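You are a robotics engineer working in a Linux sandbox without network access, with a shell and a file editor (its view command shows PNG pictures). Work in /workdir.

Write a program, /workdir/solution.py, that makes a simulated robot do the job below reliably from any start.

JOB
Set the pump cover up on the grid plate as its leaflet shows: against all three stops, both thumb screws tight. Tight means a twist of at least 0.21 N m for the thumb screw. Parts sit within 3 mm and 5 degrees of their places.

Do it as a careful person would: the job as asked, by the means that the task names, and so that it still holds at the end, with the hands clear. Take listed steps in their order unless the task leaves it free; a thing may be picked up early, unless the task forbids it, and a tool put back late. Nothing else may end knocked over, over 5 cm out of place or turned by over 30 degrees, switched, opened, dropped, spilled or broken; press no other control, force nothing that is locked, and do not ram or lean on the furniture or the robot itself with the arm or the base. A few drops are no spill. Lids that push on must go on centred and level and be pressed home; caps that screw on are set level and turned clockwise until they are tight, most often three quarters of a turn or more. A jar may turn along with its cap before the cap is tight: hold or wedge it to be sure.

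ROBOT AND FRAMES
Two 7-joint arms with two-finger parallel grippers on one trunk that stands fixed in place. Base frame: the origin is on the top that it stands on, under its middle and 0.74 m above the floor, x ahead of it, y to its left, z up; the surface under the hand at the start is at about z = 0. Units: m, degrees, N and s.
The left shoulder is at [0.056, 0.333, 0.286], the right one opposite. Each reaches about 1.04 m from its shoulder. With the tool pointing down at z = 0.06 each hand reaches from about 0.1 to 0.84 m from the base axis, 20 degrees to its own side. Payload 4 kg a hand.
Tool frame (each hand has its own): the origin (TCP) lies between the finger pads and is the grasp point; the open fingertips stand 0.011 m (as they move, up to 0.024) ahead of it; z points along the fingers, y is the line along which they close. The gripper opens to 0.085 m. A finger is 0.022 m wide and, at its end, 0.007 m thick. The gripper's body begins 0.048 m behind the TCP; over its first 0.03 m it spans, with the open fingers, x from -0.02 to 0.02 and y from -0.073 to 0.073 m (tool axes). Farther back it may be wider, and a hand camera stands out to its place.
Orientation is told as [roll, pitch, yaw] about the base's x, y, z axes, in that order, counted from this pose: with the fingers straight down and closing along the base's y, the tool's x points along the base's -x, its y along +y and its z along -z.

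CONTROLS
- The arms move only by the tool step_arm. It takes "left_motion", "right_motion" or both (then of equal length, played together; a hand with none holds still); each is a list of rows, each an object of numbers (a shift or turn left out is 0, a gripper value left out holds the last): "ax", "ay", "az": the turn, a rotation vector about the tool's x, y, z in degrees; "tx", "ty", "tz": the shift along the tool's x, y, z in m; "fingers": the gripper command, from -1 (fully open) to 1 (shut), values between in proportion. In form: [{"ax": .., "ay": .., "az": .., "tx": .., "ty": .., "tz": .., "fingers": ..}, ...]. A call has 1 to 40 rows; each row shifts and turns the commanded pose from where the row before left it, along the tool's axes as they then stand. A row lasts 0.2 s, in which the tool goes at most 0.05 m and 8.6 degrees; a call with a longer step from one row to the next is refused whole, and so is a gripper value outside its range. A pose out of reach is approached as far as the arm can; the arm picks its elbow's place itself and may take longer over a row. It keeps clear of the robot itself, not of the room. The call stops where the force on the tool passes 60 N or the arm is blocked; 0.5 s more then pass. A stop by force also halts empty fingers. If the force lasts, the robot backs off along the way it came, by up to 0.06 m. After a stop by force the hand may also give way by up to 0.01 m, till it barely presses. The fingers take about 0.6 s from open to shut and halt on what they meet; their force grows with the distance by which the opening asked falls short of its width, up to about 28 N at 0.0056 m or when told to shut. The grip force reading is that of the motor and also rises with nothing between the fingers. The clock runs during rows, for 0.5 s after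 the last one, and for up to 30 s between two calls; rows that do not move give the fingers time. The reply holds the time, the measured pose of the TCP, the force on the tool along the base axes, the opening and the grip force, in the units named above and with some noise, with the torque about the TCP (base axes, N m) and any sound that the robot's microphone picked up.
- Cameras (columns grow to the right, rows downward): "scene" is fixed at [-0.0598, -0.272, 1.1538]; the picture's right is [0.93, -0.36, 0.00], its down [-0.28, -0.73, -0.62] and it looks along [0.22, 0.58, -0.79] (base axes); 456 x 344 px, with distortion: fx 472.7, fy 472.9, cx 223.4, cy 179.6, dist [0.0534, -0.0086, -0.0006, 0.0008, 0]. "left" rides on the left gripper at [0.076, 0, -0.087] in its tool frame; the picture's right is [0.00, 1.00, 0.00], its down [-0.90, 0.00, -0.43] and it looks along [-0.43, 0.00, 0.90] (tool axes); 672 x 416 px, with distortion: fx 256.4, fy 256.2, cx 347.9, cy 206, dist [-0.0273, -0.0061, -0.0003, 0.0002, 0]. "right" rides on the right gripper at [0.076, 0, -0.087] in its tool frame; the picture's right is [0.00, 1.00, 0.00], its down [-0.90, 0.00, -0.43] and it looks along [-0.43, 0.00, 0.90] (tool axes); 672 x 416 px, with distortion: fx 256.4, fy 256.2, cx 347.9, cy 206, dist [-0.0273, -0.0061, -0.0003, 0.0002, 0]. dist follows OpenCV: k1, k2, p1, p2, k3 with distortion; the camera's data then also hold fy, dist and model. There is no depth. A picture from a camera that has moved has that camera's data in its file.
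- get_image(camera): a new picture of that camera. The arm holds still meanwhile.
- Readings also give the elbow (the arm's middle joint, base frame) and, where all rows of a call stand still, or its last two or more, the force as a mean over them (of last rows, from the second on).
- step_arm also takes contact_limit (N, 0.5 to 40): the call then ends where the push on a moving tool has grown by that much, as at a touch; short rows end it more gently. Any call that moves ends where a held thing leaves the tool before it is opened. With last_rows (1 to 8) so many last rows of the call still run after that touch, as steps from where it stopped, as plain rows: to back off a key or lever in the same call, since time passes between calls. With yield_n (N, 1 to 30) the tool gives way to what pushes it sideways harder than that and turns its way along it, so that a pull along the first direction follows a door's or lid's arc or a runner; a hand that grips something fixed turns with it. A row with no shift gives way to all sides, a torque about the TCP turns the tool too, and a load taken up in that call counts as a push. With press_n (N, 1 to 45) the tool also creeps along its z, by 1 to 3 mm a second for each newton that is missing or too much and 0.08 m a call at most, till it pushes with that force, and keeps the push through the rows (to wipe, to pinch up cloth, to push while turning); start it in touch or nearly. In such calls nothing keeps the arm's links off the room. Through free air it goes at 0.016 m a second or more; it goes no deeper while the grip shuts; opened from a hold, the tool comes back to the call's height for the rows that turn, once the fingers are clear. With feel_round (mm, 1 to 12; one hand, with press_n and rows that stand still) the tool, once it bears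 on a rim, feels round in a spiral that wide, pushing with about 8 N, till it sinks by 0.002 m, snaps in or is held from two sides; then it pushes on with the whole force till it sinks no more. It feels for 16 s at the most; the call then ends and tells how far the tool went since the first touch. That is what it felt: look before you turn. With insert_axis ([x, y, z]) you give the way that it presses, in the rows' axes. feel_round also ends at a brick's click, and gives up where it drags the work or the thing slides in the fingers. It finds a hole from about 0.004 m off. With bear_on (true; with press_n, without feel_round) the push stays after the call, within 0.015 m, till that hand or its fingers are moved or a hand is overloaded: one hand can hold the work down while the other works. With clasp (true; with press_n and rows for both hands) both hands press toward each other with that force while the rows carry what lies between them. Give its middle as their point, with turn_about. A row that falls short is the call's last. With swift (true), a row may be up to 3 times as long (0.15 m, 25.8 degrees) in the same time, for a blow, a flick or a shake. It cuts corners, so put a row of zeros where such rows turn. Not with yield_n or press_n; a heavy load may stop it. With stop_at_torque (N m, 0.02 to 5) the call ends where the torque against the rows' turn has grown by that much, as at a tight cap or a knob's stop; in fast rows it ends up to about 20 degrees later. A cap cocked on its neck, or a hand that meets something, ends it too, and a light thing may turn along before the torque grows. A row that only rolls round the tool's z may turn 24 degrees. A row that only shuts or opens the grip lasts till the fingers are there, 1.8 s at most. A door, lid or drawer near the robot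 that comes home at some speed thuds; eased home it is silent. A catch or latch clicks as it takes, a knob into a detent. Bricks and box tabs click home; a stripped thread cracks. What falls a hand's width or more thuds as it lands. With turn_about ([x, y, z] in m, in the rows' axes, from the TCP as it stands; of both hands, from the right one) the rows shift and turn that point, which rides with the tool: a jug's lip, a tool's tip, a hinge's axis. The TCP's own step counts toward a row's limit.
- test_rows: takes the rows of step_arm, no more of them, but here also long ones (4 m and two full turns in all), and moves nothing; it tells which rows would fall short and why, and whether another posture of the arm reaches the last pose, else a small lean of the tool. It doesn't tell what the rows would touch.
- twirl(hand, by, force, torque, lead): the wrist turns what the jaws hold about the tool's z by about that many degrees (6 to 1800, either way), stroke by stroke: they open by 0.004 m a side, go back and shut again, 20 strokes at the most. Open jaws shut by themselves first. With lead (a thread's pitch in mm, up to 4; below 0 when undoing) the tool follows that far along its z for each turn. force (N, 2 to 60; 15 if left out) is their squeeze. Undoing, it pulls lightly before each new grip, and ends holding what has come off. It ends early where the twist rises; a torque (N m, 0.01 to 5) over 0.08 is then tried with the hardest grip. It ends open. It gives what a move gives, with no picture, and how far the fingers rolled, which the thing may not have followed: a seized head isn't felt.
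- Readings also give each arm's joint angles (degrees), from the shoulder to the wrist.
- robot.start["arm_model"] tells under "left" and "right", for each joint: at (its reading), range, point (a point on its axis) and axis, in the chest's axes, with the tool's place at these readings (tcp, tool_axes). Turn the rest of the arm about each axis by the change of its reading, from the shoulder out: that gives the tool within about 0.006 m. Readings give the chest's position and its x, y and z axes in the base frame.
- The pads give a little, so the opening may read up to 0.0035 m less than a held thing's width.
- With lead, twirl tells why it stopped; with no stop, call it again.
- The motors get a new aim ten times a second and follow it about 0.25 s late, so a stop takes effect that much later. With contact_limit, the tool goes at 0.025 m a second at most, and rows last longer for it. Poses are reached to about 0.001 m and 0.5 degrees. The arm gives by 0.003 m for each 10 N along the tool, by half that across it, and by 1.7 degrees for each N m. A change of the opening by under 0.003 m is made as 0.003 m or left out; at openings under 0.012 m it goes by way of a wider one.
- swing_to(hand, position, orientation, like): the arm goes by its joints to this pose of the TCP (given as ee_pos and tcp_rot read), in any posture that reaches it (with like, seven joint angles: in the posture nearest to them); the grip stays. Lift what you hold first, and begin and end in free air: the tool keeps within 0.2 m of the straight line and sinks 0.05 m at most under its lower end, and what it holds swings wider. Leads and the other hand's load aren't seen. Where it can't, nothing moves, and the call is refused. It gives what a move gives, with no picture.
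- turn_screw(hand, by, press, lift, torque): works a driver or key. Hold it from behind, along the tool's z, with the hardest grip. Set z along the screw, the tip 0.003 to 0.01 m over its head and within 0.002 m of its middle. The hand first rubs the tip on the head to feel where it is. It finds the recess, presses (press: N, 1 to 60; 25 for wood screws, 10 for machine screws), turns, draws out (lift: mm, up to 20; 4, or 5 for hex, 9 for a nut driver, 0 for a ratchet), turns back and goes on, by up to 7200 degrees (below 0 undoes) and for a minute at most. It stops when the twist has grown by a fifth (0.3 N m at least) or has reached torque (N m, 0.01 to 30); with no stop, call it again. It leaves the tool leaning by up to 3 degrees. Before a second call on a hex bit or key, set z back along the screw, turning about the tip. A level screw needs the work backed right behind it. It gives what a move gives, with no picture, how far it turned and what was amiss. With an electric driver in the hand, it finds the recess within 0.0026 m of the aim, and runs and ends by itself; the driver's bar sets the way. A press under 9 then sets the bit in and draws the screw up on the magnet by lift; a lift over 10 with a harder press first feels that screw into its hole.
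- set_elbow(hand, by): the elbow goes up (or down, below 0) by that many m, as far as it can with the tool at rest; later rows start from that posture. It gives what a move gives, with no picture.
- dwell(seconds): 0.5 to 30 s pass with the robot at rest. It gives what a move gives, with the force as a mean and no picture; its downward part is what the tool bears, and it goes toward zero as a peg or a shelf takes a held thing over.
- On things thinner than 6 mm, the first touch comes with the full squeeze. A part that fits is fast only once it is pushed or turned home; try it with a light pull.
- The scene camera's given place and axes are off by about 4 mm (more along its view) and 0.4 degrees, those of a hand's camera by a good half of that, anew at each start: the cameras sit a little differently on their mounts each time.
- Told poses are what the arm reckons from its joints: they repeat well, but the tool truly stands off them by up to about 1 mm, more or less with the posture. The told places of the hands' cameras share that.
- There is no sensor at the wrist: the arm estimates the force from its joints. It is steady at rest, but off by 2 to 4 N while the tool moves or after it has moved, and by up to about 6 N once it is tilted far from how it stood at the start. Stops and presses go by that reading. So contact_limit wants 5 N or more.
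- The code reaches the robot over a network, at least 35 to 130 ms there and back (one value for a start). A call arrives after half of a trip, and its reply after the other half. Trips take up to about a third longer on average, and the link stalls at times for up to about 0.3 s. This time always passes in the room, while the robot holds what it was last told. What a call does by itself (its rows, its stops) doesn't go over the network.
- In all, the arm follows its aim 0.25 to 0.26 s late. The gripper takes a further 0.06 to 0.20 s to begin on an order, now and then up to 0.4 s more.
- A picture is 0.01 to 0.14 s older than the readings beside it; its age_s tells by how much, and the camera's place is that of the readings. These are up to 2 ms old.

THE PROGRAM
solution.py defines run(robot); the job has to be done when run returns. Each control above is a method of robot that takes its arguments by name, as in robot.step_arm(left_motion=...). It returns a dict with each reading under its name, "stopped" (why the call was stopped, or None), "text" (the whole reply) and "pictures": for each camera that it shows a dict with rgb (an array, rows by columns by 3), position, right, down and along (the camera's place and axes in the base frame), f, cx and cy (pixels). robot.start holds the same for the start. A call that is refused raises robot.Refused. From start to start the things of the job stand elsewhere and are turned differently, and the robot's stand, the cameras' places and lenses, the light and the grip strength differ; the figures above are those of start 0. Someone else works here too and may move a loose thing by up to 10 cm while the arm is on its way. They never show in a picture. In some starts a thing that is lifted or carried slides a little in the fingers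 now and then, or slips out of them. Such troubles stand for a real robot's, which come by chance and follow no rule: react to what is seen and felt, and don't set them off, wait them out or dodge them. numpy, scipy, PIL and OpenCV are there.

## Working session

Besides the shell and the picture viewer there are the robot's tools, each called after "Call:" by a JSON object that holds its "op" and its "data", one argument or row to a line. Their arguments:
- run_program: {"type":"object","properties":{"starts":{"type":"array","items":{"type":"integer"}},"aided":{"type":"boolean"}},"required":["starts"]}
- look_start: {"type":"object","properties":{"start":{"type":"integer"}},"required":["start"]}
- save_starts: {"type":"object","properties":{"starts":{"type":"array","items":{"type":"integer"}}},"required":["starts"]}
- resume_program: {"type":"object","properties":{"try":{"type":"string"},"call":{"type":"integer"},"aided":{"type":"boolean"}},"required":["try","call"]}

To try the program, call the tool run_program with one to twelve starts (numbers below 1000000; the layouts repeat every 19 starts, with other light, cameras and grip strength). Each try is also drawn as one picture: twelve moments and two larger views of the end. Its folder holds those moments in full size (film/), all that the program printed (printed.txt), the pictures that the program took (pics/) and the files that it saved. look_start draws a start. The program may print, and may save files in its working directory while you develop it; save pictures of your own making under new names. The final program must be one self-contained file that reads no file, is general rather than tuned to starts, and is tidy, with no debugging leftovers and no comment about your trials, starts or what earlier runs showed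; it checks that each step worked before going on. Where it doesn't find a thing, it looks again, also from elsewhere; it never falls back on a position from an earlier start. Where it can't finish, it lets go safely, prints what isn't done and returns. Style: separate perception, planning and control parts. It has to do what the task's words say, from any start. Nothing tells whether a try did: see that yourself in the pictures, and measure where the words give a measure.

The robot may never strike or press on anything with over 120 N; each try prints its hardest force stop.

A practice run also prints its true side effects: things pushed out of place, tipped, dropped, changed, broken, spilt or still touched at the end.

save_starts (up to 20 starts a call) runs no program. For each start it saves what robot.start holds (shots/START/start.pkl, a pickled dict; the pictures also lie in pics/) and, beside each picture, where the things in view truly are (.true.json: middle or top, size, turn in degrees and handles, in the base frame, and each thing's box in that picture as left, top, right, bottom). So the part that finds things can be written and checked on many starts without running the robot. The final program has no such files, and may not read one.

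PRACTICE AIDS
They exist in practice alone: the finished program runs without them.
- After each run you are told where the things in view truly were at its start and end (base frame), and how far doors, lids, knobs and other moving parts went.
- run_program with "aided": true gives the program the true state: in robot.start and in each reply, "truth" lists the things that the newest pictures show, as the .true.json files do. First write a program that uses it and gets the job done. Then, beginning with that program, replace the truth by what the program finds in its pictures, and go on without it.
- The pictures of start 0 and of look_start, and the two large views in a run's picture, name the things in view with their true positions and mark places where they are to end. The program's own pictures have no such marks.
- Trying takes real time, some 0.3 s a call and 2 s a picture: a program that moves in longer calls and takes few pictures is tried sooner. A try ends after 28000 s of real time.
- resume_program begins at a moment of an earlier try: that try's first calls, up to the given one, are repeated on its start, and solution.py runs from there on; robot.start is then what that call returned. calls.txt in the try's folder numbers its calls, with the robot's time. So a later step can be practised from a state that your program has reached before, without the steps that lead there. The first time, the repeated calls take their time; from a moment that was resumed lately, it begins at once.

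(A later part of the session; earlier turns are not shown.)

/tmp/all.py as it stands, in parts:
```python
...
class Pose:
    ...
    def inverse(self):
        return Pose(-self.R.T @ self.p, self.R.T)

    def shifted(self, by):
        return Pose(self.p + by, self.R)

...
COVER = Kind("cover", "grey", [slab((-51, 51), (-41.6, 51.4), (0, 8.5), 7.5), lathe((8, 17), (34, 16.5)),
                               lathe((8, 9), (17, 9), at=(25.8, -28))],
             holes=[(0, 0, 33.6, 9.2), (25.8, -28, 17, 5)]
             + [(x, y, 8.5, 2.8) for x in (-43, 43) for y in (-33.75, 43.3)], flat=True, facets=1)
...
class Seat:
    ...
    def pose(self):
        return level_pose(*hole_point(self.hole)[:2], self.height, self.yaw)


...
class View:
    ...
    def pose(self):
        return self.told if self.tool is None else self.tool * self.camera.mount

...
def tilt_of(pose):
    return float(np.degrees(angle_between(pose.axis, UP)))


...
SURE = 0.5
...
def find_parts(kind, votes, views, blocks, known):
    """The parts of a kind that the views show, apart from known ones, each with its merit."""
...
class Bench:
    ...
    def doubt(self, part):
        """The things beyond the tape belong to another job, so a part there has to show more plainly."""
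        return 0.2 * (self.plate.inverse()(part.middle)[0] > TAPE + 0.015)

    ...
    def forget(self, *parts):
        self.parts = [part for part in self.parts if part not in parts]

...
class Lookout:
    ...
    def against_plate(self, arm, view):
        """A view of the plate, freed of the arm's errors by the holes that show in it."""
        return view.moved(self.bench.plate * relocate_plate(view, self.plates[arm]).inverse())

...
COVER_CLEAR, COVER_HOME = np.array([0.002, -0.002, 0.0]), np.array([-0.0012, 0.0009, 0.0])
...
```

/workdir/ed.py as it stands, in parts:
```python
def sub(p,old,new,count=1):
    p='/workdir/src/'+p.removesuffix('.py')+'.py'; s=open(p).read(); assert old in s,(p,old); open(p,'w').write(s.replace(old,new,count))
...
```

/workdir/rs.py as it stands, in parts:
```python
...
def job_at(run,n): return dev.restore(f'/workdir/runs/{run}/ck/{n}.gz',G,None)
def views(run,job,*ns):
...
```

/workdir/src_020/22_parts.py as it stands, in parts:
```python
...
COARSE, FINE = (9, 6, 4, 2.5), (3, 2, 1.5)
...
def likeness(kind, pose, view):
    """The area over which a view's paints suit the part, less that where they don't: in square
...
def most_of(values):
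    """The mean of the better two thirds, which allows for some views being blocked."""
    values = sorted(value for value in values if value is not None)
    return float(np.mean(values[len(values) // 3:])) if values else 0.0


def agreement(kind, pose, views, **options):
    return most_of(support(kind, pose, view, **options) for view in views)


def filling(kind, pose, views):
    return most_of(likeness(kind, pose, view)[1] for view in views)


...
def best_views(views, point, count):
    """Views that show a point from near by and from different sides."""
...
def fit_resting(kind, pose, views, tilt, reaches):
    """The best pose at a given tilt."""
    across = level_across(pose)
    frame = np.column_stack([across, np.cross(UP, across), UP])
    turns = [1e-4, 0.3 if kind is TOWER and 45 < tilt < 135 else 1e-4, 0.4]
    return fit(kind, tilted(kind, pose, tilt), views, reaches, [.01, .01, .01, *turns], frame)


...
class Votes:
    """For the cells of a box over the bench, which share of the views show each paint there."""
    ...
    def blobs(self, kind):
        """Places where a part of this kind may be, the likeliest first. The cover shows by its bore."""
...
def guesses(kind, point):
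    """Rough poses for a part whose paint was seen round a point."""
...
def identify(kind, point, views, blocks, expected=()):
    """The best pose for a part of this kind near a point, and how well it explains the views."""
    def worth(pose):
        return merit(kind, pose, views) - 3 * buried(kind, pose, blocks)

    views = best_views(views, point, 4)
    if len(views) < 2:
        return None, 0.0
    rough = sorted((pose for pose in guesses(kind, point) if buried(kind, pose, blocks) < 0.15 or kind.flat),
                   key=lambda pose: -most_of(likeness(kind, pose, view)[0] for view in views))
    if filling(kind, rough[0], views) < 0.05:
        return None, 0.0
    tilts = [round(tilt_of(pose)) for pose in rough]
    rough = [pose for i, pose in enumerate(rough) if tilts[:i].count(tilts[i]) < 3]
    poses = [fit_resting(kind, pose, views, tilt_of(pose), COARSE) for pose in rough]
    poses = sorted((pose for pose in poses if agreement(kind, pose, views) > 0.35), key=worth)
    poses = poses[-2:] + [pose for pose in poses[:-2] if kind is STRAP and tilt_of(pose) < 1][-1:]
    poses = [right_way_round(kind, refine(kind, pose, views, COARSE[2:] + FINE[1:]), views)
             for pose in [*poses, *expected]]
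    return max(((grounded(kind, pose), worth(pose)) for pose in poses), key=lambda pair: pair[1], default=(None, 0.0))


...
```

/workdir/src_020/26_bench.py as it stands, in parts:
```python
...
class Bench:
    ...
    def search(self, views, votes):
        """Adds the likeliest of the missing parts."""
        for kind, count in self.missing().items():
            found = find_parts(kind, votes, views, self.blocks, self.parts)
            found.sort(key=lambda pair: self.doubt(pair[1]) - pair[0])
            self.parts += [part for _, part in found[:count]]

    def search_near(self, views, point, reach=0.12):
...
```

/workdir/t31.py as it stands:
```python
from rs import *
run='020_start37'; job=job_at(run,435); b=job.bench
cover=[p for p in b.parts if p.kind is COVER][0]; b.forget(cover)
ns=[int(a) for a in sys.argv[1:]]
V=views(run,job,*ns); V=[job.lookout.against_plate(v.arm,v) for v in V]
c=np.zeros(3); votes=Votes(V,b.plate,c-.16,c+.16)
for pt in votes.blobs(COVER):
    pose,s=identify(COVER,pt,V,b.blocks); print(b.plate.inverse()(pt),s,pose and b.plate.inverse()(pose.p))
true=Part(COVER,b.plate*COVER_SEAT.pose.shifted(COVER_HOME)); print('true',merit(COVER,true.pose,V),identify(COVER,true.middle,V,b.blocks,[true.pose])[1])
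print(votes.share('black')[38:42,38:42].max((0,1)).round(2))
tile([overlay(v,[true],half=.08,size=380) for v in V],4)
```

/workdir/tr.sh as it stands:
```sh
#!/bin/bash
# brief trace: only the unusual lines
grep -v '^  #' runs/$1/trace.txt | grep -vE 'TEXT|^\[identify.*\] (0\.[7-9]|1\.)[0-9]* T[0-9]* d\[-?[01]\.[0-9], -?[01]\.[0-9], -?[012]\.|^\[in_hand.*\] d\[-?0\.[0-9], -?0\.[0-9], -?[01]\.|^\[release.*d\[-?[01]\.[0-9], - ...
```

```bash
cd /workdir; cat src/40_arm.py; OMP_NUM_THREADS=1 python t31.py 492 494 497 499
```

```text
# ======================================================================================
# Control: one arm
# ======================================================================================

class Failure(Exception):
    """The job can't be finished."""


class Setback(Exception):
    """A step did not work; the job may go on in another way."""


class Refusal(Setback):
    """The robot did not take a call, and nothing moved."""


def steps(start, goal, length, turn=np.radians(7.5)):
    """Poses on the straight way from start to goal, no farther apart than this."""
    twist = np.concatenate([goal.p - start.p, rotation_vector(goal.R @ start.R.T)])
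    count = int(np.ceil(max(np.linalg.norm(twist[:3]) / length, np.linalg.norm(twist[3:]) / turn, 1)))
    return [start.nudged(twist * (i + 1) / count) for i in range(count)]


class Arm:
    """One arm with its gripper and camera, and its latest readings."""
    TOUCH = 7.0

    def __init__(self, rig, side):
        start = rig.robot.start
        self.rig, self.side = rig, side
        self.chain = Chain(start["arm_model"][side], np.array(start["chest position"]))
        self.camera = Camera(start["pictures"][side])
        self.load = None        # the part in the fingers, with its pose in the tool frame
        self.read(start)
        self.aim = self.pose    # the commanded pose, from which rows count

    def read(self, reply):
        def reading(name):
            return np.array(reply[f"{self.side}_{name}"], float)

        if f"{self.side}_ee_pos" in reply:
            turn = Rotation.from_euler("xyz", reading("tcp_rot"), degrees=True).as_matrix()
            self.pose = Pose(reading("ee_pos"), turn @ TOOL_DOWN)
            self.posture = np.radians(reading("joint angles"))
            self.opening = float(reading("opening"))

    def picture(self):
        picture = self.rig.call("get_image", camera=self.side)["pictures"][self.side]
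        return View(self.camera, picture, self.pose, self.opening)

    def play(self, rows, **options):
        """Plays rows, and returns why they were stopped, or None."""
        stopped = self.rig.call("step_arm", **{f"{self.side}_motion": rows}, **options)["stopped"]
        if stopped or "press_n" in options:
            self.aim = self.pose
        return stopped

    def follow(self, poses, **options):
        for first in range(0, len(poses), 40):
            rows = []
            for pose in poses[first:first + 40]:
                step, self.aim = self.aim.inverse() * pose, pose
                numbers = [*step.p, *np.degrees(rotation_vector(step.R))]
                rows.append(dict(zip(("tx", "ty", "tz", "ax", "ay", "az"), map(float, numbers))))
            stopped = self.play(rows, **options)
            if stopped:
                return stopped
        return None

    def glide(self, goal, pace=0.03):
        """Goes straight to a pose through free air."""
        for _ in range(2):
            stopped = self.follow(steps(self.aim, goal, pace))
            if stopped:
                raise Setback(f"the {self.side} hand was stopped: {stopped}")
            if np.linalg.norm(self.pose.p - goal.p) < 0.0025:
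                return
            self.aim = self.pose
        raise Setback(f"the {self.side} hand did not get there")

    def feel(self, goal, slowly=0.015, force=TOUCH):
        """Goes straight towards a pose, the last part slowly, until it touches something.
        Returns how far short of the pose it ended."""
        way = goal.p - self.aim.p
        poses = [self.aim]
        if np.linalg.norm(way) > slowly + 0.002:
            poses += steps(self.aim, goal.shifted(-slowly * unit(way)), 0.004)
        self.follow(poses[1:] + steps(poses[-1], goal, 0.0015), contact_limit=force)
        return float((goal.p - self.pose.p) @ unit(way))

    def settle(self, goal):
        """Creeps sideways to a pose, making up for the joints' friction."""
        self.follow(steps(self.aim, Pose(np.append(goal.p[:2], self.aim.p[2]), goal.R), 0.001))
        for _ in range(6):
            error = (goal.p - self.pose.p) * [1, 1, 0]
            if np.abs(error).max() < 0.0003:
                return
            self.follow([self.aim.shifted(0.7 * np.clip(error, -0.001, 0.001))])

    def press(self, direction, force, seconds=1.0, **options):
        """Pushes along a direction with a steady force."""
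        return self.play([{}] * round(seconds / 0.2), press_n=force,
                         insert_axis=(self.pose.R.T @ direction).tolist(), **options)

    def open_to(self, opening):
        self.play([{"fingers": float(np.clip(1 - 2 * opening / FULL_OPENING, -1, 1))}])

    def swing(self, posture, splits=2):
        """Moves the joints straight to a posture, in shorter legs where the robot refuses. Returns
        whether the arm came to that very posture. Only a small rest of the way is made by rows, in
        which the robot places its elbow without regard to the room."""
        goal = self.chain.tool(posture)
        try:
            reply = self.rig.call("swing_to", hand=self.side, position=goal.p.tolist(),
                                  orientation=euler_angles(goal.R @ TOOL_DOWN), like=np.degrees(posture).tolist())
        except Refusal:
            if splits:
                return self.swing(halfway(self.posture, posture), splits - 1) and self.swing(posture, splits - 1)
            if np.abs(self.posture - posture).max() > 0.3 or straightness(posture) > 0:
                return False
            self.glide(goal)
        else:
            self.aim = self.pose if reply["stopped"] else goal
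            if reply["stopped"]:
                raise Setback(f"the {self.side} arm was stopped: {reply['stopped']}")
        return np.abs(self.posture - posture).max() < 0.35

    def twirl(self, **arguments):
        """Turns what lies between the fingers. Returns why that was stopped, or None."""
        stopped = self.rig.call("twirl", hand=self.side, **arguments)["stopped"]
        self.aim = self.pose
        return stopped

    def balls(self):
        """Balls that cover the fingers and what they hold."""
        if self.load is None:
            return finger_balls(self.opening)
        points = self.load.pose(self.load.kind.some_skin(40))
        return np.concatenate([finger_balls(self.opening), np.column_stack([points, np.full(len(points), 0.006)])])


# ======================================================================================
# Control: getting about. One arm works while the other waits, high over its own side.
# ======================================================================================

class Rig:
    """The robot's two arms."""

    def __init__(self, robot):
        self.robot = robot
        self.arms = [Arm(self, side) for side in ("left", "right")]
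        self.plate = None
        self.parking = {}

    def call(self, name, **arguments):
        try:
            reply = getattr(self.robot, name)(**arguments)
        except self.robot.Refused as refusal:
            raise Refusal(f"{name} was refused: {refusal}") from None
        for arm in self.arms:
            arm.read(reply)
        return reply

    def other(self, arm):
        return self.arms[arm is self.arms[0]]

    def space(self, arm):
        other = self.other(arm)
        return FreeSpace(arm.chain, self.plate, other.chain, other.posture, arm.balls())

    def work_space(self, arm):
        """An arm's free space for gripping, once the other one is parked."""
        other = self.other(arm)
        parked = self.parking.get(other)
        if parked is None:
            parked = parking_postures(self.space(other), other.posture)[0]
        return FreeSpace(arm.chain, self.plate, other.chain, parked, finger_balls(0.036))

    def rise(self, arm):
        lift = self.space(arm).floor_lift(arm.posture[None])[0]
        if lift > 0.004:
            arm.glide(arm.pose.shifted(lift * UP))

    def travel_to(self, arm, postures):
        """Takes an arm to the first of these postures to which there is a clear way."""
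        self.rise(arm)
        for posture in postures[:4]:
            for _ in range(3):
                path = self.space(arm).path(arm.posture, posture)
                if not path:
                    break
                if all(arm.swing(leg) for corner in path for leg in swings(arm.chain, arm.posture, corner)):
                    return
        raise Setback(f"there is no clear way for the {arm.side} arm")

    def park(self, arm):
        if arm not in self.parking or np.abs(self.parking[arm] - arm.posture).max() > 0.1:
            self.rise(arm)
            self.travel_to(arm, parking_postures(self.space(arm), arm.posture))
            self.parking[arm] = arm.posture

    def call_on(self, arm):
        self.park(self.other(arm))

    def hover_posture(self, arm, tool, posture):
        """The posture like this one that has the hand at travelling height over a pose."""
        low, _ = arm.chain.solve(posture[None], tool.p[None], tool.R[None], rounds=8)
        lift = max(self.space(arm).floor_lift(low)[0], 0)
        high, reached = arm.chain.solve(low, (tool.p + lift * UP)[None], tool.R[None], rounds=8)
        if not reached[0] or arm.chain.slack(high[0]) < MIN_SLACK / 2:
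            raise Setback(f"the {arm.side} arm does not reach")
        return high[0]

    def can_carry(self, move):
        """Whether there is a clear way from one end of a move to the other."""
        ends = [self.hover_posture(move.arm, stance.stand_off, stance.posture) for stance in (move.pick, move.place)]
        return self.space(move.arm).path(*ends) is not None

    def come_down_to(self, arm, tool, posture):
        """Brings the hand to a pose from above, or straight there if it is close."""
        step = arm.pose.inverse() * tool
        if np.linalg.norm(step.p) > 0.015 or np.linalg.norm(rotation_vector(step.R)) > 0.15:
            self.travel_to(arm, [self.hover_posture(arm, tool, posture)])
        arm.glide(tool)
[-0.0014  0.0059  0.049 ] 0.0 None
[0.0023 0.0607 0.0217] 0.0 None
[-0.0072  0.0163  0.0327] 0.0 None
[-0.0071  0.064   0.0078] 0.0 None
[ 0.0212 -0.025   0.0306] 0.0 None
[-0.0857  0.0057 -0.001 ] 0.0 None
[-0.0546  0.0565  0.0093] 0.0 None
[-0.0152  0.0122  0.0102] 0.0 None
true 0.8441898306349755 0.8416622524748496
[0.67 0.44 0.67 0.67 0.67 0.67 0.67 0.44 0.44 0.44 0.44 0.44 0.44 0.67 0.89 0.89 0.89 0.89 0.89 0.89 0.67 0.44 0.44 0.  ]
```

```bash
cd /workdir; cat > t32.py <<'EOF'
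from rs import *
run='020_start37'; job=job_at(run,435); b=job.bench
cover=[p for p in b.parts if p.kind is COVER][0]; b.forget(cover)
ns=[492,494,497,499]
V=views(run,job,*ns); V=[job.lookout.against_plate(v.arm,v) for v in V]
c=np.zeros(3); votes=Votes(V,b.plate,c-.16,c+.16)
pt=next(votes.blobs(COVER)); print(pt)
kind=COVER
vs=best_views(V,pt,4); print(len(vs))
rough=sorted(guesses(kind,pt),key=lambda pose: -most_of(likeness(kind, pose, view)[0] for view in vs))
for r in rough[:5]:
    print((b.plate.inverse()*r).p, np.degrees((b.plate.inverse()*r).yaw), filling(kind,r,vs), [likeness(kind,r,v) for v in vs])
    f=fit_resting(kind,r,vs,0,COARSE); print('  fit',(b.plate.inverse()*f).p,np.degrees((b.plate.inverse()*f).yaw),agreement(kind,f,vs))
true=b.plate*COVER_SEAT.pose.shifted(COVER_HOME); print('true',filling(kind,true,vs),[likeness(kind,true,v) for v in vs])
EOF
OMP_NUM_THREADS=1 python t32.py; sed -n 58,150p src/22_parts.py
```

```text
[0.2185 0.0713 0.0651]
4
[-0.0014  0.0059  0.019 ] 174.15032546582745 0.8443808110845469 [(np.float64(0.006584582352475887), np.float64(0.8291204804738752)), (np.float64(0.00717848882401721), np.float64(0.8233519145710804)), (np.float64(0.007308981677028775), np.float64(0.8806700382086851)), (np.float64(0.005672672726939283), np.float64(0.7374335350655465))]
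  fit [-0.0014  0.0005  0.0197] 179.6730909826739 0.3116443677775769
[-0.0014  0.0059  0.019 ] -173.84967453417258 0.8394993280479786 [(np.float64(0.0066222707545784305), np.float64(0.8343367980201789)), (np.float64(0.007038699289619135), np.float64(0.8107296868272056)), (np.float64(0.00726433559204957), np.float64(0.8734314992965512)), (np.float64(0.005543993633943347), np.float64(0.725680120772626))]
  fit [-0.0014  0.0005  0.0197] -179.9053130341578 0.30675930879073393
[-0.0014  0.0059  0.019 ] 162.15032546582742 0.836381781398872 [(np.float64(0.006738155815993041), np.float64(0.8520220154995772)), (np.float64(0.006985877485432856), np.float64(0.7981017989913419)), (np.float64(0.007059791199385617), np.float64(0.8590215297056967)), (np.float64(0.005331423060949927), np.float64(0.6997393767705382))]
  fit [-0.0013  0.0004  0.02  ] 162.15217759591553 0.2908018428307369
[-0.0014  0.0059  0.019 ] -161.8496745341726 0.8226058189842385 [(np.float64(0.006552672023474535), np.float64(0.8175149961795091)), (np.float64(0.006844058496094428), np.float64(0.7932503584038005)), (np.float64(0.007151578262131032), np.float64(0.8570521023694057)), (np.float64(0.005374665318171209), np.float64(0.7074942123838307))]
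  fit [-0.0013  0.0003  0.02  ] -161.4981072487359 0.3037631311067191
[-0.0014  0.0059  0.019 ] -5.8496745341725696 0.844345762537619 [(np.float64(0.0066308774737351755), np.float64(0.9038794931789883)), (np.float64(0.006680466960986733), np.float64(0.7804685252958037)), (np.float64(0.006810389484869947), np.float64(0.848689269138065)), (np.float64(0.004952758150246736), np.float64(0.6309205011152638))]
  fit [-0.0014  0.0004  0.0201] 0.012062004818673025 0.7842306691617086
true 0.9969295174471572 [(np.float64(0.007586913743228941), np.float64(1.02018082067264)), (np.float64(0.00825552679724632), np.float64(0.9608234130830975)), (np.float64(0.008138255842855387), np.float64(1.009784318585734)), (np.float64(0.006338753878807546), np.float64(0.8172409409868772))]
        end = None if bare else near_end(kind, piece, pose, view)
        if end is not None:
            width = beyond(traced(end), pixels)
            flank[width > 1.0] = width[width > 1.0]
        keep = flank > 2.5
        for j, figure in enumerate(figures):
            if j != i and (bare or j < len(kind.painted) or depths[j] < depths[i]):
                keep &= beyond(figure, pixels) > 1.0
        rows.append((points[keep], pixels[keep], normals[keep], np.full(keep.sum(), bare), flank[keep]))
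    if unit(view.pose.p - pose.p) @ pose.axis > 0.45:
        for x, y, z, radius in kind.holes:
            points, pixels, normals, _ = traced(lathe((z, radius), at=(x, y), sides=24), spacing / 2)
            rows.append((points, pixels, -normals, np.zeros(len(points), bool), np.full(len(points), np.inf)))
    columns = [np.concatenate(column) for column in zip(*rows)]
    keep = sample(view.free, columns[1]) > 0
    return Outline(*(column[keep] for column in columns), keep.mean() if len(keep) else 0.0)


def find_edges(view, paint, line, reach):
    """How far along each normal the part's edge is seen, in pixels, and how plainly."""
    ticks = np.arange(-reach - 2, reach + 2.1, 0.5)
    probes = line.pixels[:, None] + ticks[:, None] * line.normals[:, None]
    painted = sample(view.paints[paint], probes) / 255.0
    colours = sample(view.rgb, probes).astype(np.float32)
    falls = painted[:, 1:-7] - painted[:, 7:-1]
    changes = np.linalg.norm(colours[:, 2:-6] - colours[:, 6:-2], axis=-1)
    plain, flank = changes / (changes + 35), line.flank[:, None]
    strength = np.where(line.bare[:, None], plain, np.maximum(falls, 0.85 * plain * np.isfinite(flank)))
    strength *= ticks[4:-4] > 1.9 - flank
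    best = (strength * (1 - 0.4 * (ticks[4:-4] / (reach + 0.5)) ** 2)).argmax(1)
    rows = np.arange(len(best))
    across = colours[rows[:, None], best[:, None] + np.arange(9)] ** 2.2
    span = across[:, :1] - across[:, -1:]
    inside = np.clip(((across - across[:, -1:]) * span).sum(-1) / ((span ** 2).sum(-1) + 1), 0, 1)
    offsets = ticks[best + 4] + np.where(line.bare, 0, np.clip(0.5 * inside.sum(1) - 2.25, -1, 1))
    return offsets, np.clip(strength[rows, best], 0, 1)


LOOSE = np.array([0.01, 0.01, 0.01, 0.4, 0.4, 0.4])
ON_BENCH = np.array([0.01, 0.01, 0.0005, 1e-4, 1e-4, 0.2])
HELD_FAST = np.array([0.0008, 0.0003, 0.0005, 0.005, 0.01, 0.01])
SLIDING = np.array([0.0002, 0.0003, 0.003, 0.003, 0.003, 0.003])
SWINGING = np.array([0.002, 0.0003, 0.003, 0.005, 0.05, 0.01])
SET_DOWN = np.array([0.002, 0.002, 0.001, 0.02, 0.02, 0.05])
COARSE, FINE = (9, 6, 4, 2.5), (3, 2, 1.5)


def fit(kind, pose, views, reaches, spread=LOOSE, frame=np.eye(3)):
    """The pose that lays the part's outline on the views. The spread tells how far it is
    expected to shift along and turn about the frame's axes."""
    turn = np.kron(np.eye(2), frame)
    prior = turn @ np.diag(1 / np.asarray(spread) ** 2) @ turn.T
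    moved = np.zeros(6)
    for reach in reaches:
        pivot, rows = pose(kind.middle), []
        for view in views:
            line = outline(kind, pose, view, with_bare=reach < 2.5)
            if len(line.points) > 5:
                offsets, strength = find_edges(view, kind.paint, line, reach)
                local = view.pose.inverse()(line.points)
                slant = -(line.normals * local[:, :2]).sum(1) / local[:, 2]
                pull = np.column_stack([line.normals, slant]) @ view.pose.R.T * view.lens.focal[0] / local[:, 2:]
                weight = ramp(strength, 0.25, 0.7) * np.where(line.bare, 0.5, 1) * 100 / (40 + len(offsets))
                rows.append((np.hstack([pull, np.cross(line.points - pivot, pull)]), offsets, weight))
        if not rows:
            break
        J, offsets, weight = (np.concatenate(column) for column in zip(*rows))
        step = np.zeros(6)
        for width in (reach, reach / 2, reach / 3):
            trust = weight / (1 + ((offsets - J @ step) / width) ** 2) ** 2
            step = np.linalg.solve((J.T * trust) @ J + prior, (J.T * trust) @ offsets - prior @ moved)
        moved += step
        turned = rotation(step[3:]) @ pose.R
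        pose = Pose(pivot + step[:3] - turned @ kind.middle, turned)
    return pose


def support(kind, pose, view, reach=1.0, bare=False):
    """The share of the painted or bare outline that a view bears out, or None if little shows."""
    line = outline(kind, pose, view, with_bare=bare)
    if line.shown < 0.4 or (line.bare == bare).sum() < 4:
        return None
    offsets, strength = find_edges(view, kind.paint, line, reach)
    return float((ramp(strength, 0.2, 0.6) * (np.abs(offsets) < reach + 0.5))[line.bare == bare].mean())


def likeness(kind, pose, view):
    """The area over which a view's paints suit the part, less that where they don't: in square
    metres, and as a share of the part's painted area."""
    height = pose.inverse()(view.pose.p)[2]
    shapes = [(piece, 2) for piece in kind.bare]
    for piece in kind.painted:
        end = near_end(kind, piece, pose, view)
```

```bash
cd /workdir; cat ed.py; cat > /tmp/e1.py <<'EOF'
from ed import *
sub('22_parts','''    tilts = [round(tilt_of(pose)) for pose in rough]
    rough = [pose for i, pose in enumerate(rough) if tilts[:i].count(tilts[i]) < 3]
''','''    sorts = [pose.yaw // (np.pi / 2) if kind is COVER else round(tilt_of(pose)) for pose in rough]
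    rough = [pose for i, pose in enumerate(rough) if sorts[:i].count(sorts[i]) < 3]
''')
sub('26_bench','''            found = find_parts(kind, votes, views, self.blocks, self.parts)
            found.sort(key=lambda pair: self.doubt(pair[1]) - pair[0])
            self.parts += [part for _, part in found[:count]]
''','''            found = [(sureness - self.doubt(part), part)
                     for sureness, part in find_parts(kind, votes, views, self.blocks, self.parts)]
            found.sort(key=lambda pair: -pair[0])
            self.parts += [part for sureness, part in found[:count] if sureness > SURE]
''')
EOF
PYTHONPATH=. python /tmp/e1.py; OMP_NUM_THREADS=1 python t31.py 492 494 497 499 | head -3; ./tr.sh 020_start37 150 | head -150
```

```text
def sub(p,old,new,count=1):
    p='/workdir/src/'+p.removesuffix('.py')+'.py'; s=open(p).read(); assert old in s,(p,old); open(p,'w').write(s.replace(old,new,count))
def between(p,a,b,new):
    p='/workdir/src/'+p.removesuffix('.py')+'.py'; s=open(p).read(); i=s.index(a); j=s.index(b,i) if b else len(s); open(p,'w').write(s[:i]+new+s[j:])
def add(p,new): open('/workdir/src/'+p,'a').write(new)
[-0.0014  0.0059  0.049 ] 0.841658399844413 [-0.0014  0.0004  0.0201]
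[0.0023 0.0607 0.0217] 0.0 None
[-0.0072  0.0163  0.0327] 0.0 None
[take_stock 49.4s] 21 views,2 holders; rest [27,-107,7]; rest [-199,129,7]; rest [127,-74,-6] T180; stop [-154,143,16]; stop [-16,-136,17]; stop [396,-61,3] T180;  post [170,207,12];  post [-46,-91,12]; cover [31,148,-8]; strap [132,55,-10]; strap [-341,164,-10]; screw [223,103,-2] T80; screw [204,-105,48]; tower [-119,98,44]; tower [172,124,44] T0 missing []
52 > r rest (-0.199,0.129) T0 -> (-1,1) w20 lean 0/0 gap 8.0/8.0 cost 1.8
74 > r rest (0.027,-0.107) T0 -> (-1,-1) w20 lean 0/0 gap 8.0/8.0 cost 2.7
97 > r rest (0.127,-0.074) T180 -> bench w20 lean -30/-30 gap 4.5/8.0 cost 6.3
123 > r rest (-0.090,-0.301) T180 -> bench w20 lean 60/-30 gap 8.0/8.0 cost 5.0
[still_there 0.0s] rest d[-0.3,1.7,-0.0] r[0.0,-0.1,1.6] like 0.29 agree 0.70
[release 0.1s] ended d[-0.2,2.2,0.0] r[-0.0,0.1,1.5]
157 > r rest (-0.092,-0.300) T90 -> bench w20 lean 0/0 gap 8.0/8.0 cost 4.1
187 > r rest (-0.089,-0.300) T90 -> (1,0) w20 lean 60/-30 gap 8.0/8.0 cost 5.0
213 > r stop (-0.154,0.143) T0 -> (-2,1) w16 lean -0/0 gap 8.0/8.0 cost 1.6
235 > r stop (-0.016,-0.136) T0 -> (-1,2) w16 lean 0/0 gap 8.0/6.7 cost 1.8
258 > l stop (0.396,-0.061) T180 -> bench w16 lean -30/-30 gap 4.2/8.0 cost 7.7
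[identify 0.8s] 0.36 T90 d[-0.1,-1.7,-11.1] r[5.4,-89.9,-6.7]
[search_near 2.5s]  post [170,207,12];  post [-46,-91,12]; cover [31,148,-8]; strap [132,55,-10]; strap [-341,164,-10]; screw [223,103,-2] T80; screw 
[sighted 12.5s] NONE
279 > l stop (0.399,-0.047) T180 -> bench w7 lean -30/-30 gap 2.0/8.0 cost 9.9
[identify 0.7s] 0.52 T180 d[-0.8,0.1,-0.0] r[-0.0,0.0,11.7]
[search_near 1.4s]  post [170,207,12];  post [-46,-91,12]; cover [31,148,-8]; strap [132,55,-10]; strap [-341,164,-10]; screw [223,103,-2] T80; screw 
[sighted 10.7s] NONE
297 > l stop (0.399,-0.047) T180 -> bench w7 lean 30/30 gap 2.0/8.0 cost 10.7
[identify 0.5s] 0.53 T180 d[2.2,0.3,0.0] r[0.0,-0.0,-6.4]
[search_near 1.6s]  post [170,207,12];  post [-46,-91,12]; cover [31,148,-8]; strap [132,55,-10]; strap [-341,164,-10]; screw [223,103,-2] T80; screw 
[take_stock 34.1s] 13 views,2 holders missing []
[sighted 49.8s] NONE
355 > r stop (-0.329,-0.050) T0 -> (1,2) w16 lean 30/30 gap 8.0/8.0 cost 3.3
380 > r heel post (-0.046,-0.091) T0 -> (-3,0) w18 lean 0/0 gap 8.0/8.0 cost 1.4
403 > r heel post (0.169,0.207) T0 -> (3,0) w18 lean 0/0 gap 8.0/8.0 cost 1.9
[search_near 0.2s] cover [31,148,-8]; strap [132,55,-10]; strap [-341,163,-10]; screw [223,102,-2] T80; screw [204,-105,49]; tower [-119,98,44]; tower
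[inspect 3.6s] stop[-0.5,0.1,-0.3]0.2 stop[-0.3,0.6,-0.3]0.1 stop[-0.4,0.3,0.1]0.2 post[-0.1,0.7,0.7]0.6 post[-0.4,0.0,0.7]0.1
435 > r cover (0.031,0.148) T0 -> (0,0) w34 lean 0/0 gap 8.0/8.0 cost 1.3
PRINT Setback: the cover does not stay against its stops.
[still_there 0.1s] stop d[0.2,0.8,0.1] r[0.1,0.0,0.1] like 0.44 agree 0.64
[identify 0.9s] 0.56 T0 d[0.2,0.9,-0.0] r[-0.2,0.1,22.5]
[still_there 0.1s] rest NONE
[identify 0.0s] NONE
[still_there 0.0s] rest NONE
[identify 0.0s] NONE
[still_there 0.0s] rest NONE
[identify 0.0s] NONE
[search_near 3.7s] strap [132,55,-10]; strap [-341,163,-10]; screw [223,102,-2] T80; screw [204,-105,49]; tower [-119,98,44]; tower [172,123,44] T0 mi
[inspect 8.7s] stop[-1.3,0.3,-0.2]0.3 stop[-0.2,0.6,-0.1]0.1 stop[-0.3,0.5,0.2]0.0 post[-0.2,0.5,0.6]0.8 post[-0.4,0.1,0.5]0.5
[search_near 2.9s] strap [132,55,-10]; strap [-341,163,-10]; screw [223,102,-2] T80; screw [204,-105,49]; tower [-119,98,44]; tower [172,123,44] T0 mi
[take_stock 36.4s] 13 views,2 holders missing ['rest']
541 > r cover (0.002,-0.001) T0 -> bench w34 lean -0/0 gap 8.0/8.0 cost 1.4
[identify 0.5s] 0.52 T0 d[0.3,-0.4,-0.1] r[0.0,-0.0,0.8]
[still_there 0.0s] cover d[-0.9,-0.0,0.1] r[0.0,-0.0,-1.4] like 0.75 agree 0.47
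564 > NONE
[take_stock 35.3s] 12 views,2 holders missing []
[search_near 0.1s] cover [-108,-262,-8]; strap [132,55,-10]; strap [-341,164,-10]; screw [223,103,-2] T80; screw [204,-105,48]; tower [172,124,44]; to
[inspect 3.7s] stop[-0.3,0.1,-0.4]0.0 stop[-0.3,0.6,-0.1]0.2 stop[-0.4,0.6,-0.2]0.1 post[-0.0,0.5,0.3]0.6 post[-0.3,0.1,0.5]0.4
612 > r cover (-0.108,-0.262) T0 -> (0,0) w34 lean 0/0 gap 8.0/8.0 cost 2.2
[identify 0.7s] 0.97 T0 d[-4.9,-8.6,0.0] r[-0.0,0.0,-179.8]
645 > r strap (0.132,0.055) T0 -> (-2,0) w20 lean -0/0 gap 2.0/4.0 cost 4.9
PRINT Setback: the hand met something on its way to a strap.
[search_near 4.6s] strap [-341,164,-10]; screw [223,103,-2] T80; screw [204,-105,48]; tower [172,124,44]; tower [-118,97,44]; strap [133,55,-10] T0 mi
[inspect 8.9s] stop[-0.5,0.1,-0.2]0.4 stop[-0.3,1.2,0.3]1.7 stop[-0.5,1.5,0.3]1.7 post[-0.3,0.3,0.4]0.7 post[-0.2,-0.1,0.3]0.0 cover[-1.0,1.5,0.1]0.4
666 > r strap (0.133,0.055) T0 -> (-2,0) w20 lean -0/0 gap 2.0/4.0 cost 4.5
PRINT Setback: the hand met something on its way to a strap.
[search_near 3.7s] strap [-341,164,-10]; screw [223,103,-2] T80; screw [204,-105,48]; tower [172,124,44]; tower [-118,97,44]; strap [132,55,-10] T0 mi
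[inspect 7.4s] stop[-0.4,0.2,-0.4]0.5 stop[-0.3,1.3,0.1]2.0 stop[-0.5,1.3,0.2]2.1 post[-0.4,0.6,0.2]0.9 post[-0.3,0.1,0.3]0.3 cover[-1.0,1.6,-0.1]0.2
690 > l strap (0.132,0.055) T0 -> (-2,0) w20 lean -15/-15 gap 3.5/4.0 cost 6.1
712 > l strap (-0.341,0.164) T0 -> bench w72 lean -15/-15 gap 8.0/8.0 cost 9.0
[sighted 5.3s] l strap (-0.340,0.163) T0 -> bench w72 lean -15/-15 gap 8.0/8.0 cost 7.2
736 > l strap (-0.281,0.140) T0 -> (2,0) w20 lean -0/0 gap 8.0/4.5 cost 4.3
[search_near 0.2s] screw [223,103,-2] T80; screw [204,-105,48]; tower [172,124,44]; tower [-118,97,44] T0 missing []
[inspect 4.1s] stop[-0.4,0.1,-0.5]0.6 stop[-0.3,1.0,0.5]2.3 stop[-0.4,1.3,0.2]2.2 post[-0.4,0.6,0.2]0.9 post[-0.3,0.1,0.3]0.3 cover[-1.0,1.5,0.0]0.4 s
774 > l thumb screw (0.204,-0.105) T0 -> (-2,0) w28 lean 0/0 gap 8.0/8.0 cost 2.6
[identify 0.7s] 0.63 T0 d[-0.6,0.4,-0.5] r[-0.0,-0.0,1.3]
[search_near 0.2s] screw [223,103,-2] T80; tower [172,124,44]; tower [-118,97,44] T0 missing []
[inspect 5.6s] stop[-0.1,0.2,-0.2]0.5 stop[-0.2,0.9,0.2]2.8 stop[-0.4,1.0,-0.1]2.7 post[-0.4,0.6,0.2]0.9 post[0.1,0.2,0.2]0.2 cover[-0.8,1.4,-0.1]0.4 
809 > l tower (0.172,0.124) T0 -> (3,-2) w26 lean -0/0 gap 8.0/8.0 cost 2.3
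833 > l thumb screw (0.223,0.103) T80 -> (2,0) w28 lean 20/-60 gap 8.0/8.0 cost 4.2
[identify 0.0s] NONE
[search_near 0.2s] tower [90,-60,47] T1; tower [-118,97,44] T0 missing []
[inspect 7.5s] stop[-0.6,-0.0,0.1]0.4 stop[-0.3,0.7,0.5]2.5 stop[-0.4,0.8,0.6]2.5 post[-0.4,0.6,0.2]0.9 post[0.1,0.2,0.2]0.2 cover[-0.8,1.3,0.5]0.2 st
[identify 0.8s] 0.85 T0 d[0.0,0.1,-4.4] r[0.1,0.3,149.1]
[identify 0.0s] NONE
[search_near 0.1s] tower [90,-60,47] T1; tower [-118,97,44] T0 missing []
[inspect 5.4s] stop[-0.3,0.2,-0.1]0.0 stop[-0.2,1.0,0.6]2.3 stop[-0.5,1.0,0.3]1.3 post[-0.4,0.6,0.2]0.9 post[0.1,0.2,0.2]0.2 cover[-1.0,1.2,-0.1]0.5 s
[identify 0.0s] NONE
[search_near 0.2s] tower [90,-60,47] T1; tower [-118,97,44] T0 missing []
[inspect 4.7s] stop[-0.3,0.1,0.3]0.1 stop[0.1,1.1,0.6]1.6 stop[-0.2,0.9,0.1]1.1 post[-0.4,0.6,0.2]0.9 post[0.1,0.2,0.2]0.2 cover[-0.8,1.2,-0.1]0.2 str
956 > r tower (-0.118,0.097) T0 -> (-3,2) w26 lean -0/0 gap 8.0/8.0 cost 1.3
[still_there 0.1s] tower d[0.1,0.2,-0.0] r[-0.0,-0.1,-0.4] like 0.82 agree 0.27
979 > l tower (0.090,-0.060) T1 -> (3,2) w26 lean -1/0 gap 8.0/8.0 cost 1.6
[search_near 0.1s]  missing []
[inspect 6.2s] stop[-0.5,0.0,-0.4]0.7 stop[-0.2,0.9,0.5]1.4 stop[-0.4,0.7,0.3]1.6 post[-0.4,0.6,0.2]0.9 post[0.1,0.2,0.2]0.2 cover[-0.8,1.1,-0.3]0.3 s
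PRINT The pump cover is set up.
```

```bash
cd /workdir; awk '/^435 > |^43[5-9] |^4[4-9][0-9] /{f=1} f{print} /does not stay/{exit}' runs/020_start37/trace.txt | cut -c1-200 | tail -70; grep -h "cover d\[" runs/020_start*/trace.txt | cut -c1-150 | head -40
```

```text
[still_there 0.0s] cover d[-0.9, -0.0, 0.1] r[0.0, -0.0, -1.4] like 0.75 agree 0.47
```

```bash
cd /workdir; grep -n "cover" runs/020_start37/trace.txt | cut -c1-160 | head -30; cat exp/spies.py
```

```text
55:[take_stock 49.4s] 21 views, 2 holders; rest [27, -107, 7] T0; rest [-199, 129, 7] T0; rest [127, -74, -6] T180; stop [-154, 143, 16] T0; stop [-16, -136, 17
343:[search_near 2.5s]  post [170, 207, 12] T0;  post [-46, -91, 12] T0; cover [31, 148, -8] T0; strap [132, 55, -10] T0; strap [-341, 164, -10] T0; screw [223,
366:[search_near 1.4s]  post [170, 207, 12] T0;  post [-46, -91, 12] T0; cover [31, 148, -8] T0; strap [132, 55, -10] T0; strap [-341, 164, -10] T0; screw [223,
390:[search_near 1.6s]  post [170, 207, 12] T0;  post [-46, -91, 12] T0; cover [31, 148, -8] T0; strap [132, 55, -10] T0; strap [-341, 164, -10] T0; screw [223,
430:[take_stock 34.1s] 13 views, 2 holders; stop [-329, -50, 16] T0;  post [-46, -91, 12] T0;  post [169, 207, 12] T0; cover [31, 148, -8] T0; strap [132, 55, -
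524:== CK 426 cover at hole (0, 0)
534:[search_near 0.2s] cover [31, 148, -8] T0; strap [132, 55, -10] T0; strap [-341, 163, -10] T0; screw [223, 102, -2] T80; screw [204, -105, 49] T0; tower [-1
536:== CK 435 cover at hole (0, 0)
537:[towards 2.0s] r cover (0.031,0.148) T0 -> (0, 0) w34 lean 0/0 gap 8.0/8.0 cost 1.3
546:[sighted 2.1s] r cover (0.031,0.148) T0 -> (0, 0) w34 lean -0/0 gap 8.0/8.0 cost 1.2
607:PRINT Setback: the cover does not stay against its stops.
627:[search_near 3.7s] strap [132, 55, -10] T0; strap [-341, 163, -10] T0; screw [223, 102, -2] T80; screw [204, -105, 49] T0; tower [-119, 98, 44] T0; tower [1
637:[search_near 2.9s] strap [132, 55, -10] T0; strap [-341, 163, -10] T0; screw [223, 102, -2] T80; screw [204, -105, 49] T0; tower [-119, 98, 44] T0; tower [1
672:[take_stock 36.4s] 13 views, 2 holders; cover [2, -1, 28] T0; strap [132, 54, -10] T0; strap [-340, 163, -10] T0; screw [223, 102, -2] T80; screw [204, -105
674:[towards 0.9s] r cover (0.002,-0.001) T0 -> bench w34 lean -0/0 gap 8.0/8.0 cost 1.4
684:[sighted 1.9s] r cover (0.002,-0.000) T0 -> bench w34 lean -0/0 gap 8.0/8.0 cost 1.3
702:[still_there 0.0s] cover d[-0.9, -0.0, 0.1] r[0.0, -0.0, -1.4] like 0.75 agree 0.47
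748:[take_stock 35.3s] 12 views, 2 holders; cover [-108, -262, -8] T0; strap [132, 55, -10] T0; strap [-341, 164, -10] T0; screw [223, 103, -2] T80; screw [204,
749:== CK 602 cover at hole (0, 0)
761:[search_near 0.1s] cover [-108, -262, -8] T0; strap [132, 55, -10] T0; strap [-341, 164, -10] T0; screw [223, 103, -2] T80; screw [204, -105, 48] T0; tower 
763:== CK 612 cover at hole (0, 0)
764:[towards 0.6s] r cover (-0.108,-0.262) T0 -> (0, 0) w34 lean 0/0 gap 8.0/8.0 cost 2.2
775:[sighted 3.5s] r cover (-0.105,-0.263) T0 -> (0, 0) w34 lean -0/0 gap 8.0/8.0 cost 1.7
832:[inspect 8.9s] rest[-0.1,0.3,-0.8]0.5 rest[0.2,0.3,-0.7]0.1 rest[-0.2,-0.1,-0.8]0.0 stop[-0.5,0.1,-0.2]0.4 stop[-0.3,1.2,0.3]1.7 stop[-0.5,1.5,0.3]1.7 post[
863:[inspect 7.4s] rest[-0.1,0.3,-0.8]0.5 rest[0.2,0.3,-0.7]0.1 rest[-0.2,-0.1,-0.8]0.0 stop[-0.4,0.2,-0.4]0.5 stop[-0.3,1.3,0.1]2.0 stop[-0.5,1.3,0.2]2.1 post[
971:[inspect 4.1s] rest[-0.1,0.3,-0.8]0.5 rest[0.2,0.3,-0.7]0.1 rest[-0.2,-0.1,-0.8]0.0 stop[-0.4,0.1,-0.5]0.6 stop[-0.3,1.0,0.5]2.3 stop[-0.4,1.3,0.2]2.2 post[
1017:[inspect 5.6s] rest[-0.1,0.3,-0.8]0.5 rest[0.2,0.3,-0.7]0.1 rest[-0.2,-0.1,-0.8]0.0 stop[-0.1,0.2,-0.2]0.5 stop[-0.2,0.9,0.2]2.8 stop[-0.4,1.0,-0.1]2.7 pos
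1094:[inspect 7.5s] rest[-0.1,0.3,-0.8]0.5 rest[0.2,0.3,-0.7]0.1 rest[-0.2,-0.1,-0.8]0.0 stop[-0.6,-0.0,0.1]0.4 stop[-0.3,0.7,0.5]2.5 stop[-0.4,0.8,0.6]2.5 post
1155:[inspect 5.4s] rest[-0.1,0.3,-0.8]0.5 rest[0.2,0.3,-0.7]0.1 rest[-0.2,-0.1,-0.8]0.0 stop[-0.3,0.2,-0.1]0.0 stop[-0.2,1.0,0.6]2.3 stop[-0.5,1.0,0.3]1.3 post
1207:[inspect 4.7s] rest[-0.1,0.3,-0.8]0.5 rest[0.2,0.3,-0.7]0.1 rest[-0.2,-0.1,-0.8]0.0 stop[-0.3,0.1,0.3]0.1 stop[0.1,1.1,0.6]1.6 stop[-0.2,0.9,0.1]1.1 post[-

import sys; sys.path.insert(0,'/workdir'); import dev
G=globals()
def _d(a,b,k):
    c=np.zeros(3) if k.flat else k.middle
    return f"d{np.round((a(c)-b(c))*1e3,1).tolist()} r{np.round(np.degrees(rotation_vector(a.R@b.R.T)),1).tolist()}"
def _state(b):
    out=[]
    for seat in LEAFLET:
        p=b.part_in(seat)
        if p:
            s,t=misfit(p.kind,b.plate.inverse()*p.pose,seat.pose); out.append(f"{p.kind.name[-5:]}{np.round(s*1e3,1).tolist()}{t:.1f}".replace(' ',''))
    return ' '.join(out)
def _loose(b): return '; '.join(f"{p.kind.name[-5:]} {np.round(b.plate.inverse()(p.middle)*1e3).astype(int).tolist()} T{tilt_of(p.pose):.0f}" for p in b.loose())+f" missing {[k.name for k in b.missing()]}"
def install():
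    S=dev.spy
    S(Planner,'towards',lambda m,s,seat: dev.describe(m,s.bench,G) if m else 'NONE')
    S(Job,'sighted',lambda m,s,m0: dev.describe(m,s.bench,G) if m else 'NONE')
    S(G,'in_hand',lambda r,k,held,v,d: 'NONE' if r is None else _d(r,held,k)+f" like {likeness(k,v.tool*r,v.with_free(v.free*0+1))[1]:.2f} agree {support(k,v.tool*r,v.with_free(v.free*0+1)) or 0:.2f}")
    S(G,'identify',lambda r,k,pt,v,b,e=(): e and (f"{r[1]:.2f} T{tilt_of(r[0]):.0f} "+_d(r[0],e[0],k) if r[0] else 'NONE'))
    S(Bench,'review',lambda r,s,*a: r and 'GONE '+str([(p.kind.name,p.middle.round(3).tolist()) for p in r]))
    S(Bench,'take_stock',lambda r,s,v: f"{len(v)} views, {len(s.holders)} holders; "+_loose(s))
    S(Bench,'search_near',lambda r,s,*a: _loose(s))
    S(Lookout,'inspect',lambda r,s,a: _state(s.bench))
    S(Transfer,'release',lambda r,s,p: 'ended '+_d(s.part.pose,s.move.place.part_pose,s.kind))
    S(Lookout,'calibrate',lambda r,s,a,v: f"{a.side} {a in s.plates and (s.plates[a].p.round(4).tolist(),round(float(np.degrees(s.plates[a].yaw)),2))} mount {_d(a.camera.mount,CAMERA_IN_TOOL,PLATE)}")
    S(G,'bearing_on_stops',lambda r,c: str((r*1e3).round(2)))
    S(G,'still_there',lambda r,k,p,v: f"{k.name} NONE" if r is None else filling(k,r,v)+agreement(k,r,v)<1.3 and f"{k.name} "+_d(r,p,k)+f" like {filling(k,r,v):.2f} agree {agreement(k,r,v):.2f}")
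    import builtins
    import traceback
    def _print(*a):
        dev.trace('PRINT',*a); builtins.print(*a)
        e=sys.exc_info()[1]
        if e is not None and not isinstance(e,(Setback,Failure)): dev.trace('CRASH',traceback.format_exc())
    G['print']=_print
    adv=Job.advance
    def advance(s): dev.checkpoint(s,G,str(s.bench.first_gap())); adv(s)
    Job.advance=advance
_run=run
def whole(robot,ck=None):
    install(); robot=dev.Traced(robot)
    if not ck: return _run(robot)
    robot.n=int(ck.split('/')[-1]); job=dev.restore(f'/workdir/runs/{ck.split("/")[0]}/ck/{robot.n}.gz',G,robot)
    for a in job.rig.arms: a.read(robot.start)
    survey=Lookout.survey
    def skip(s): Lookout.survey=survey
    Lookout.survey=skip; real=Rig,Job
    def the_job(r):
        G['Rig'],G['Job']=real; return job
    G['Rig'],G['Job']=(lambda r:job.rig),the_job
    _run(robot)
```

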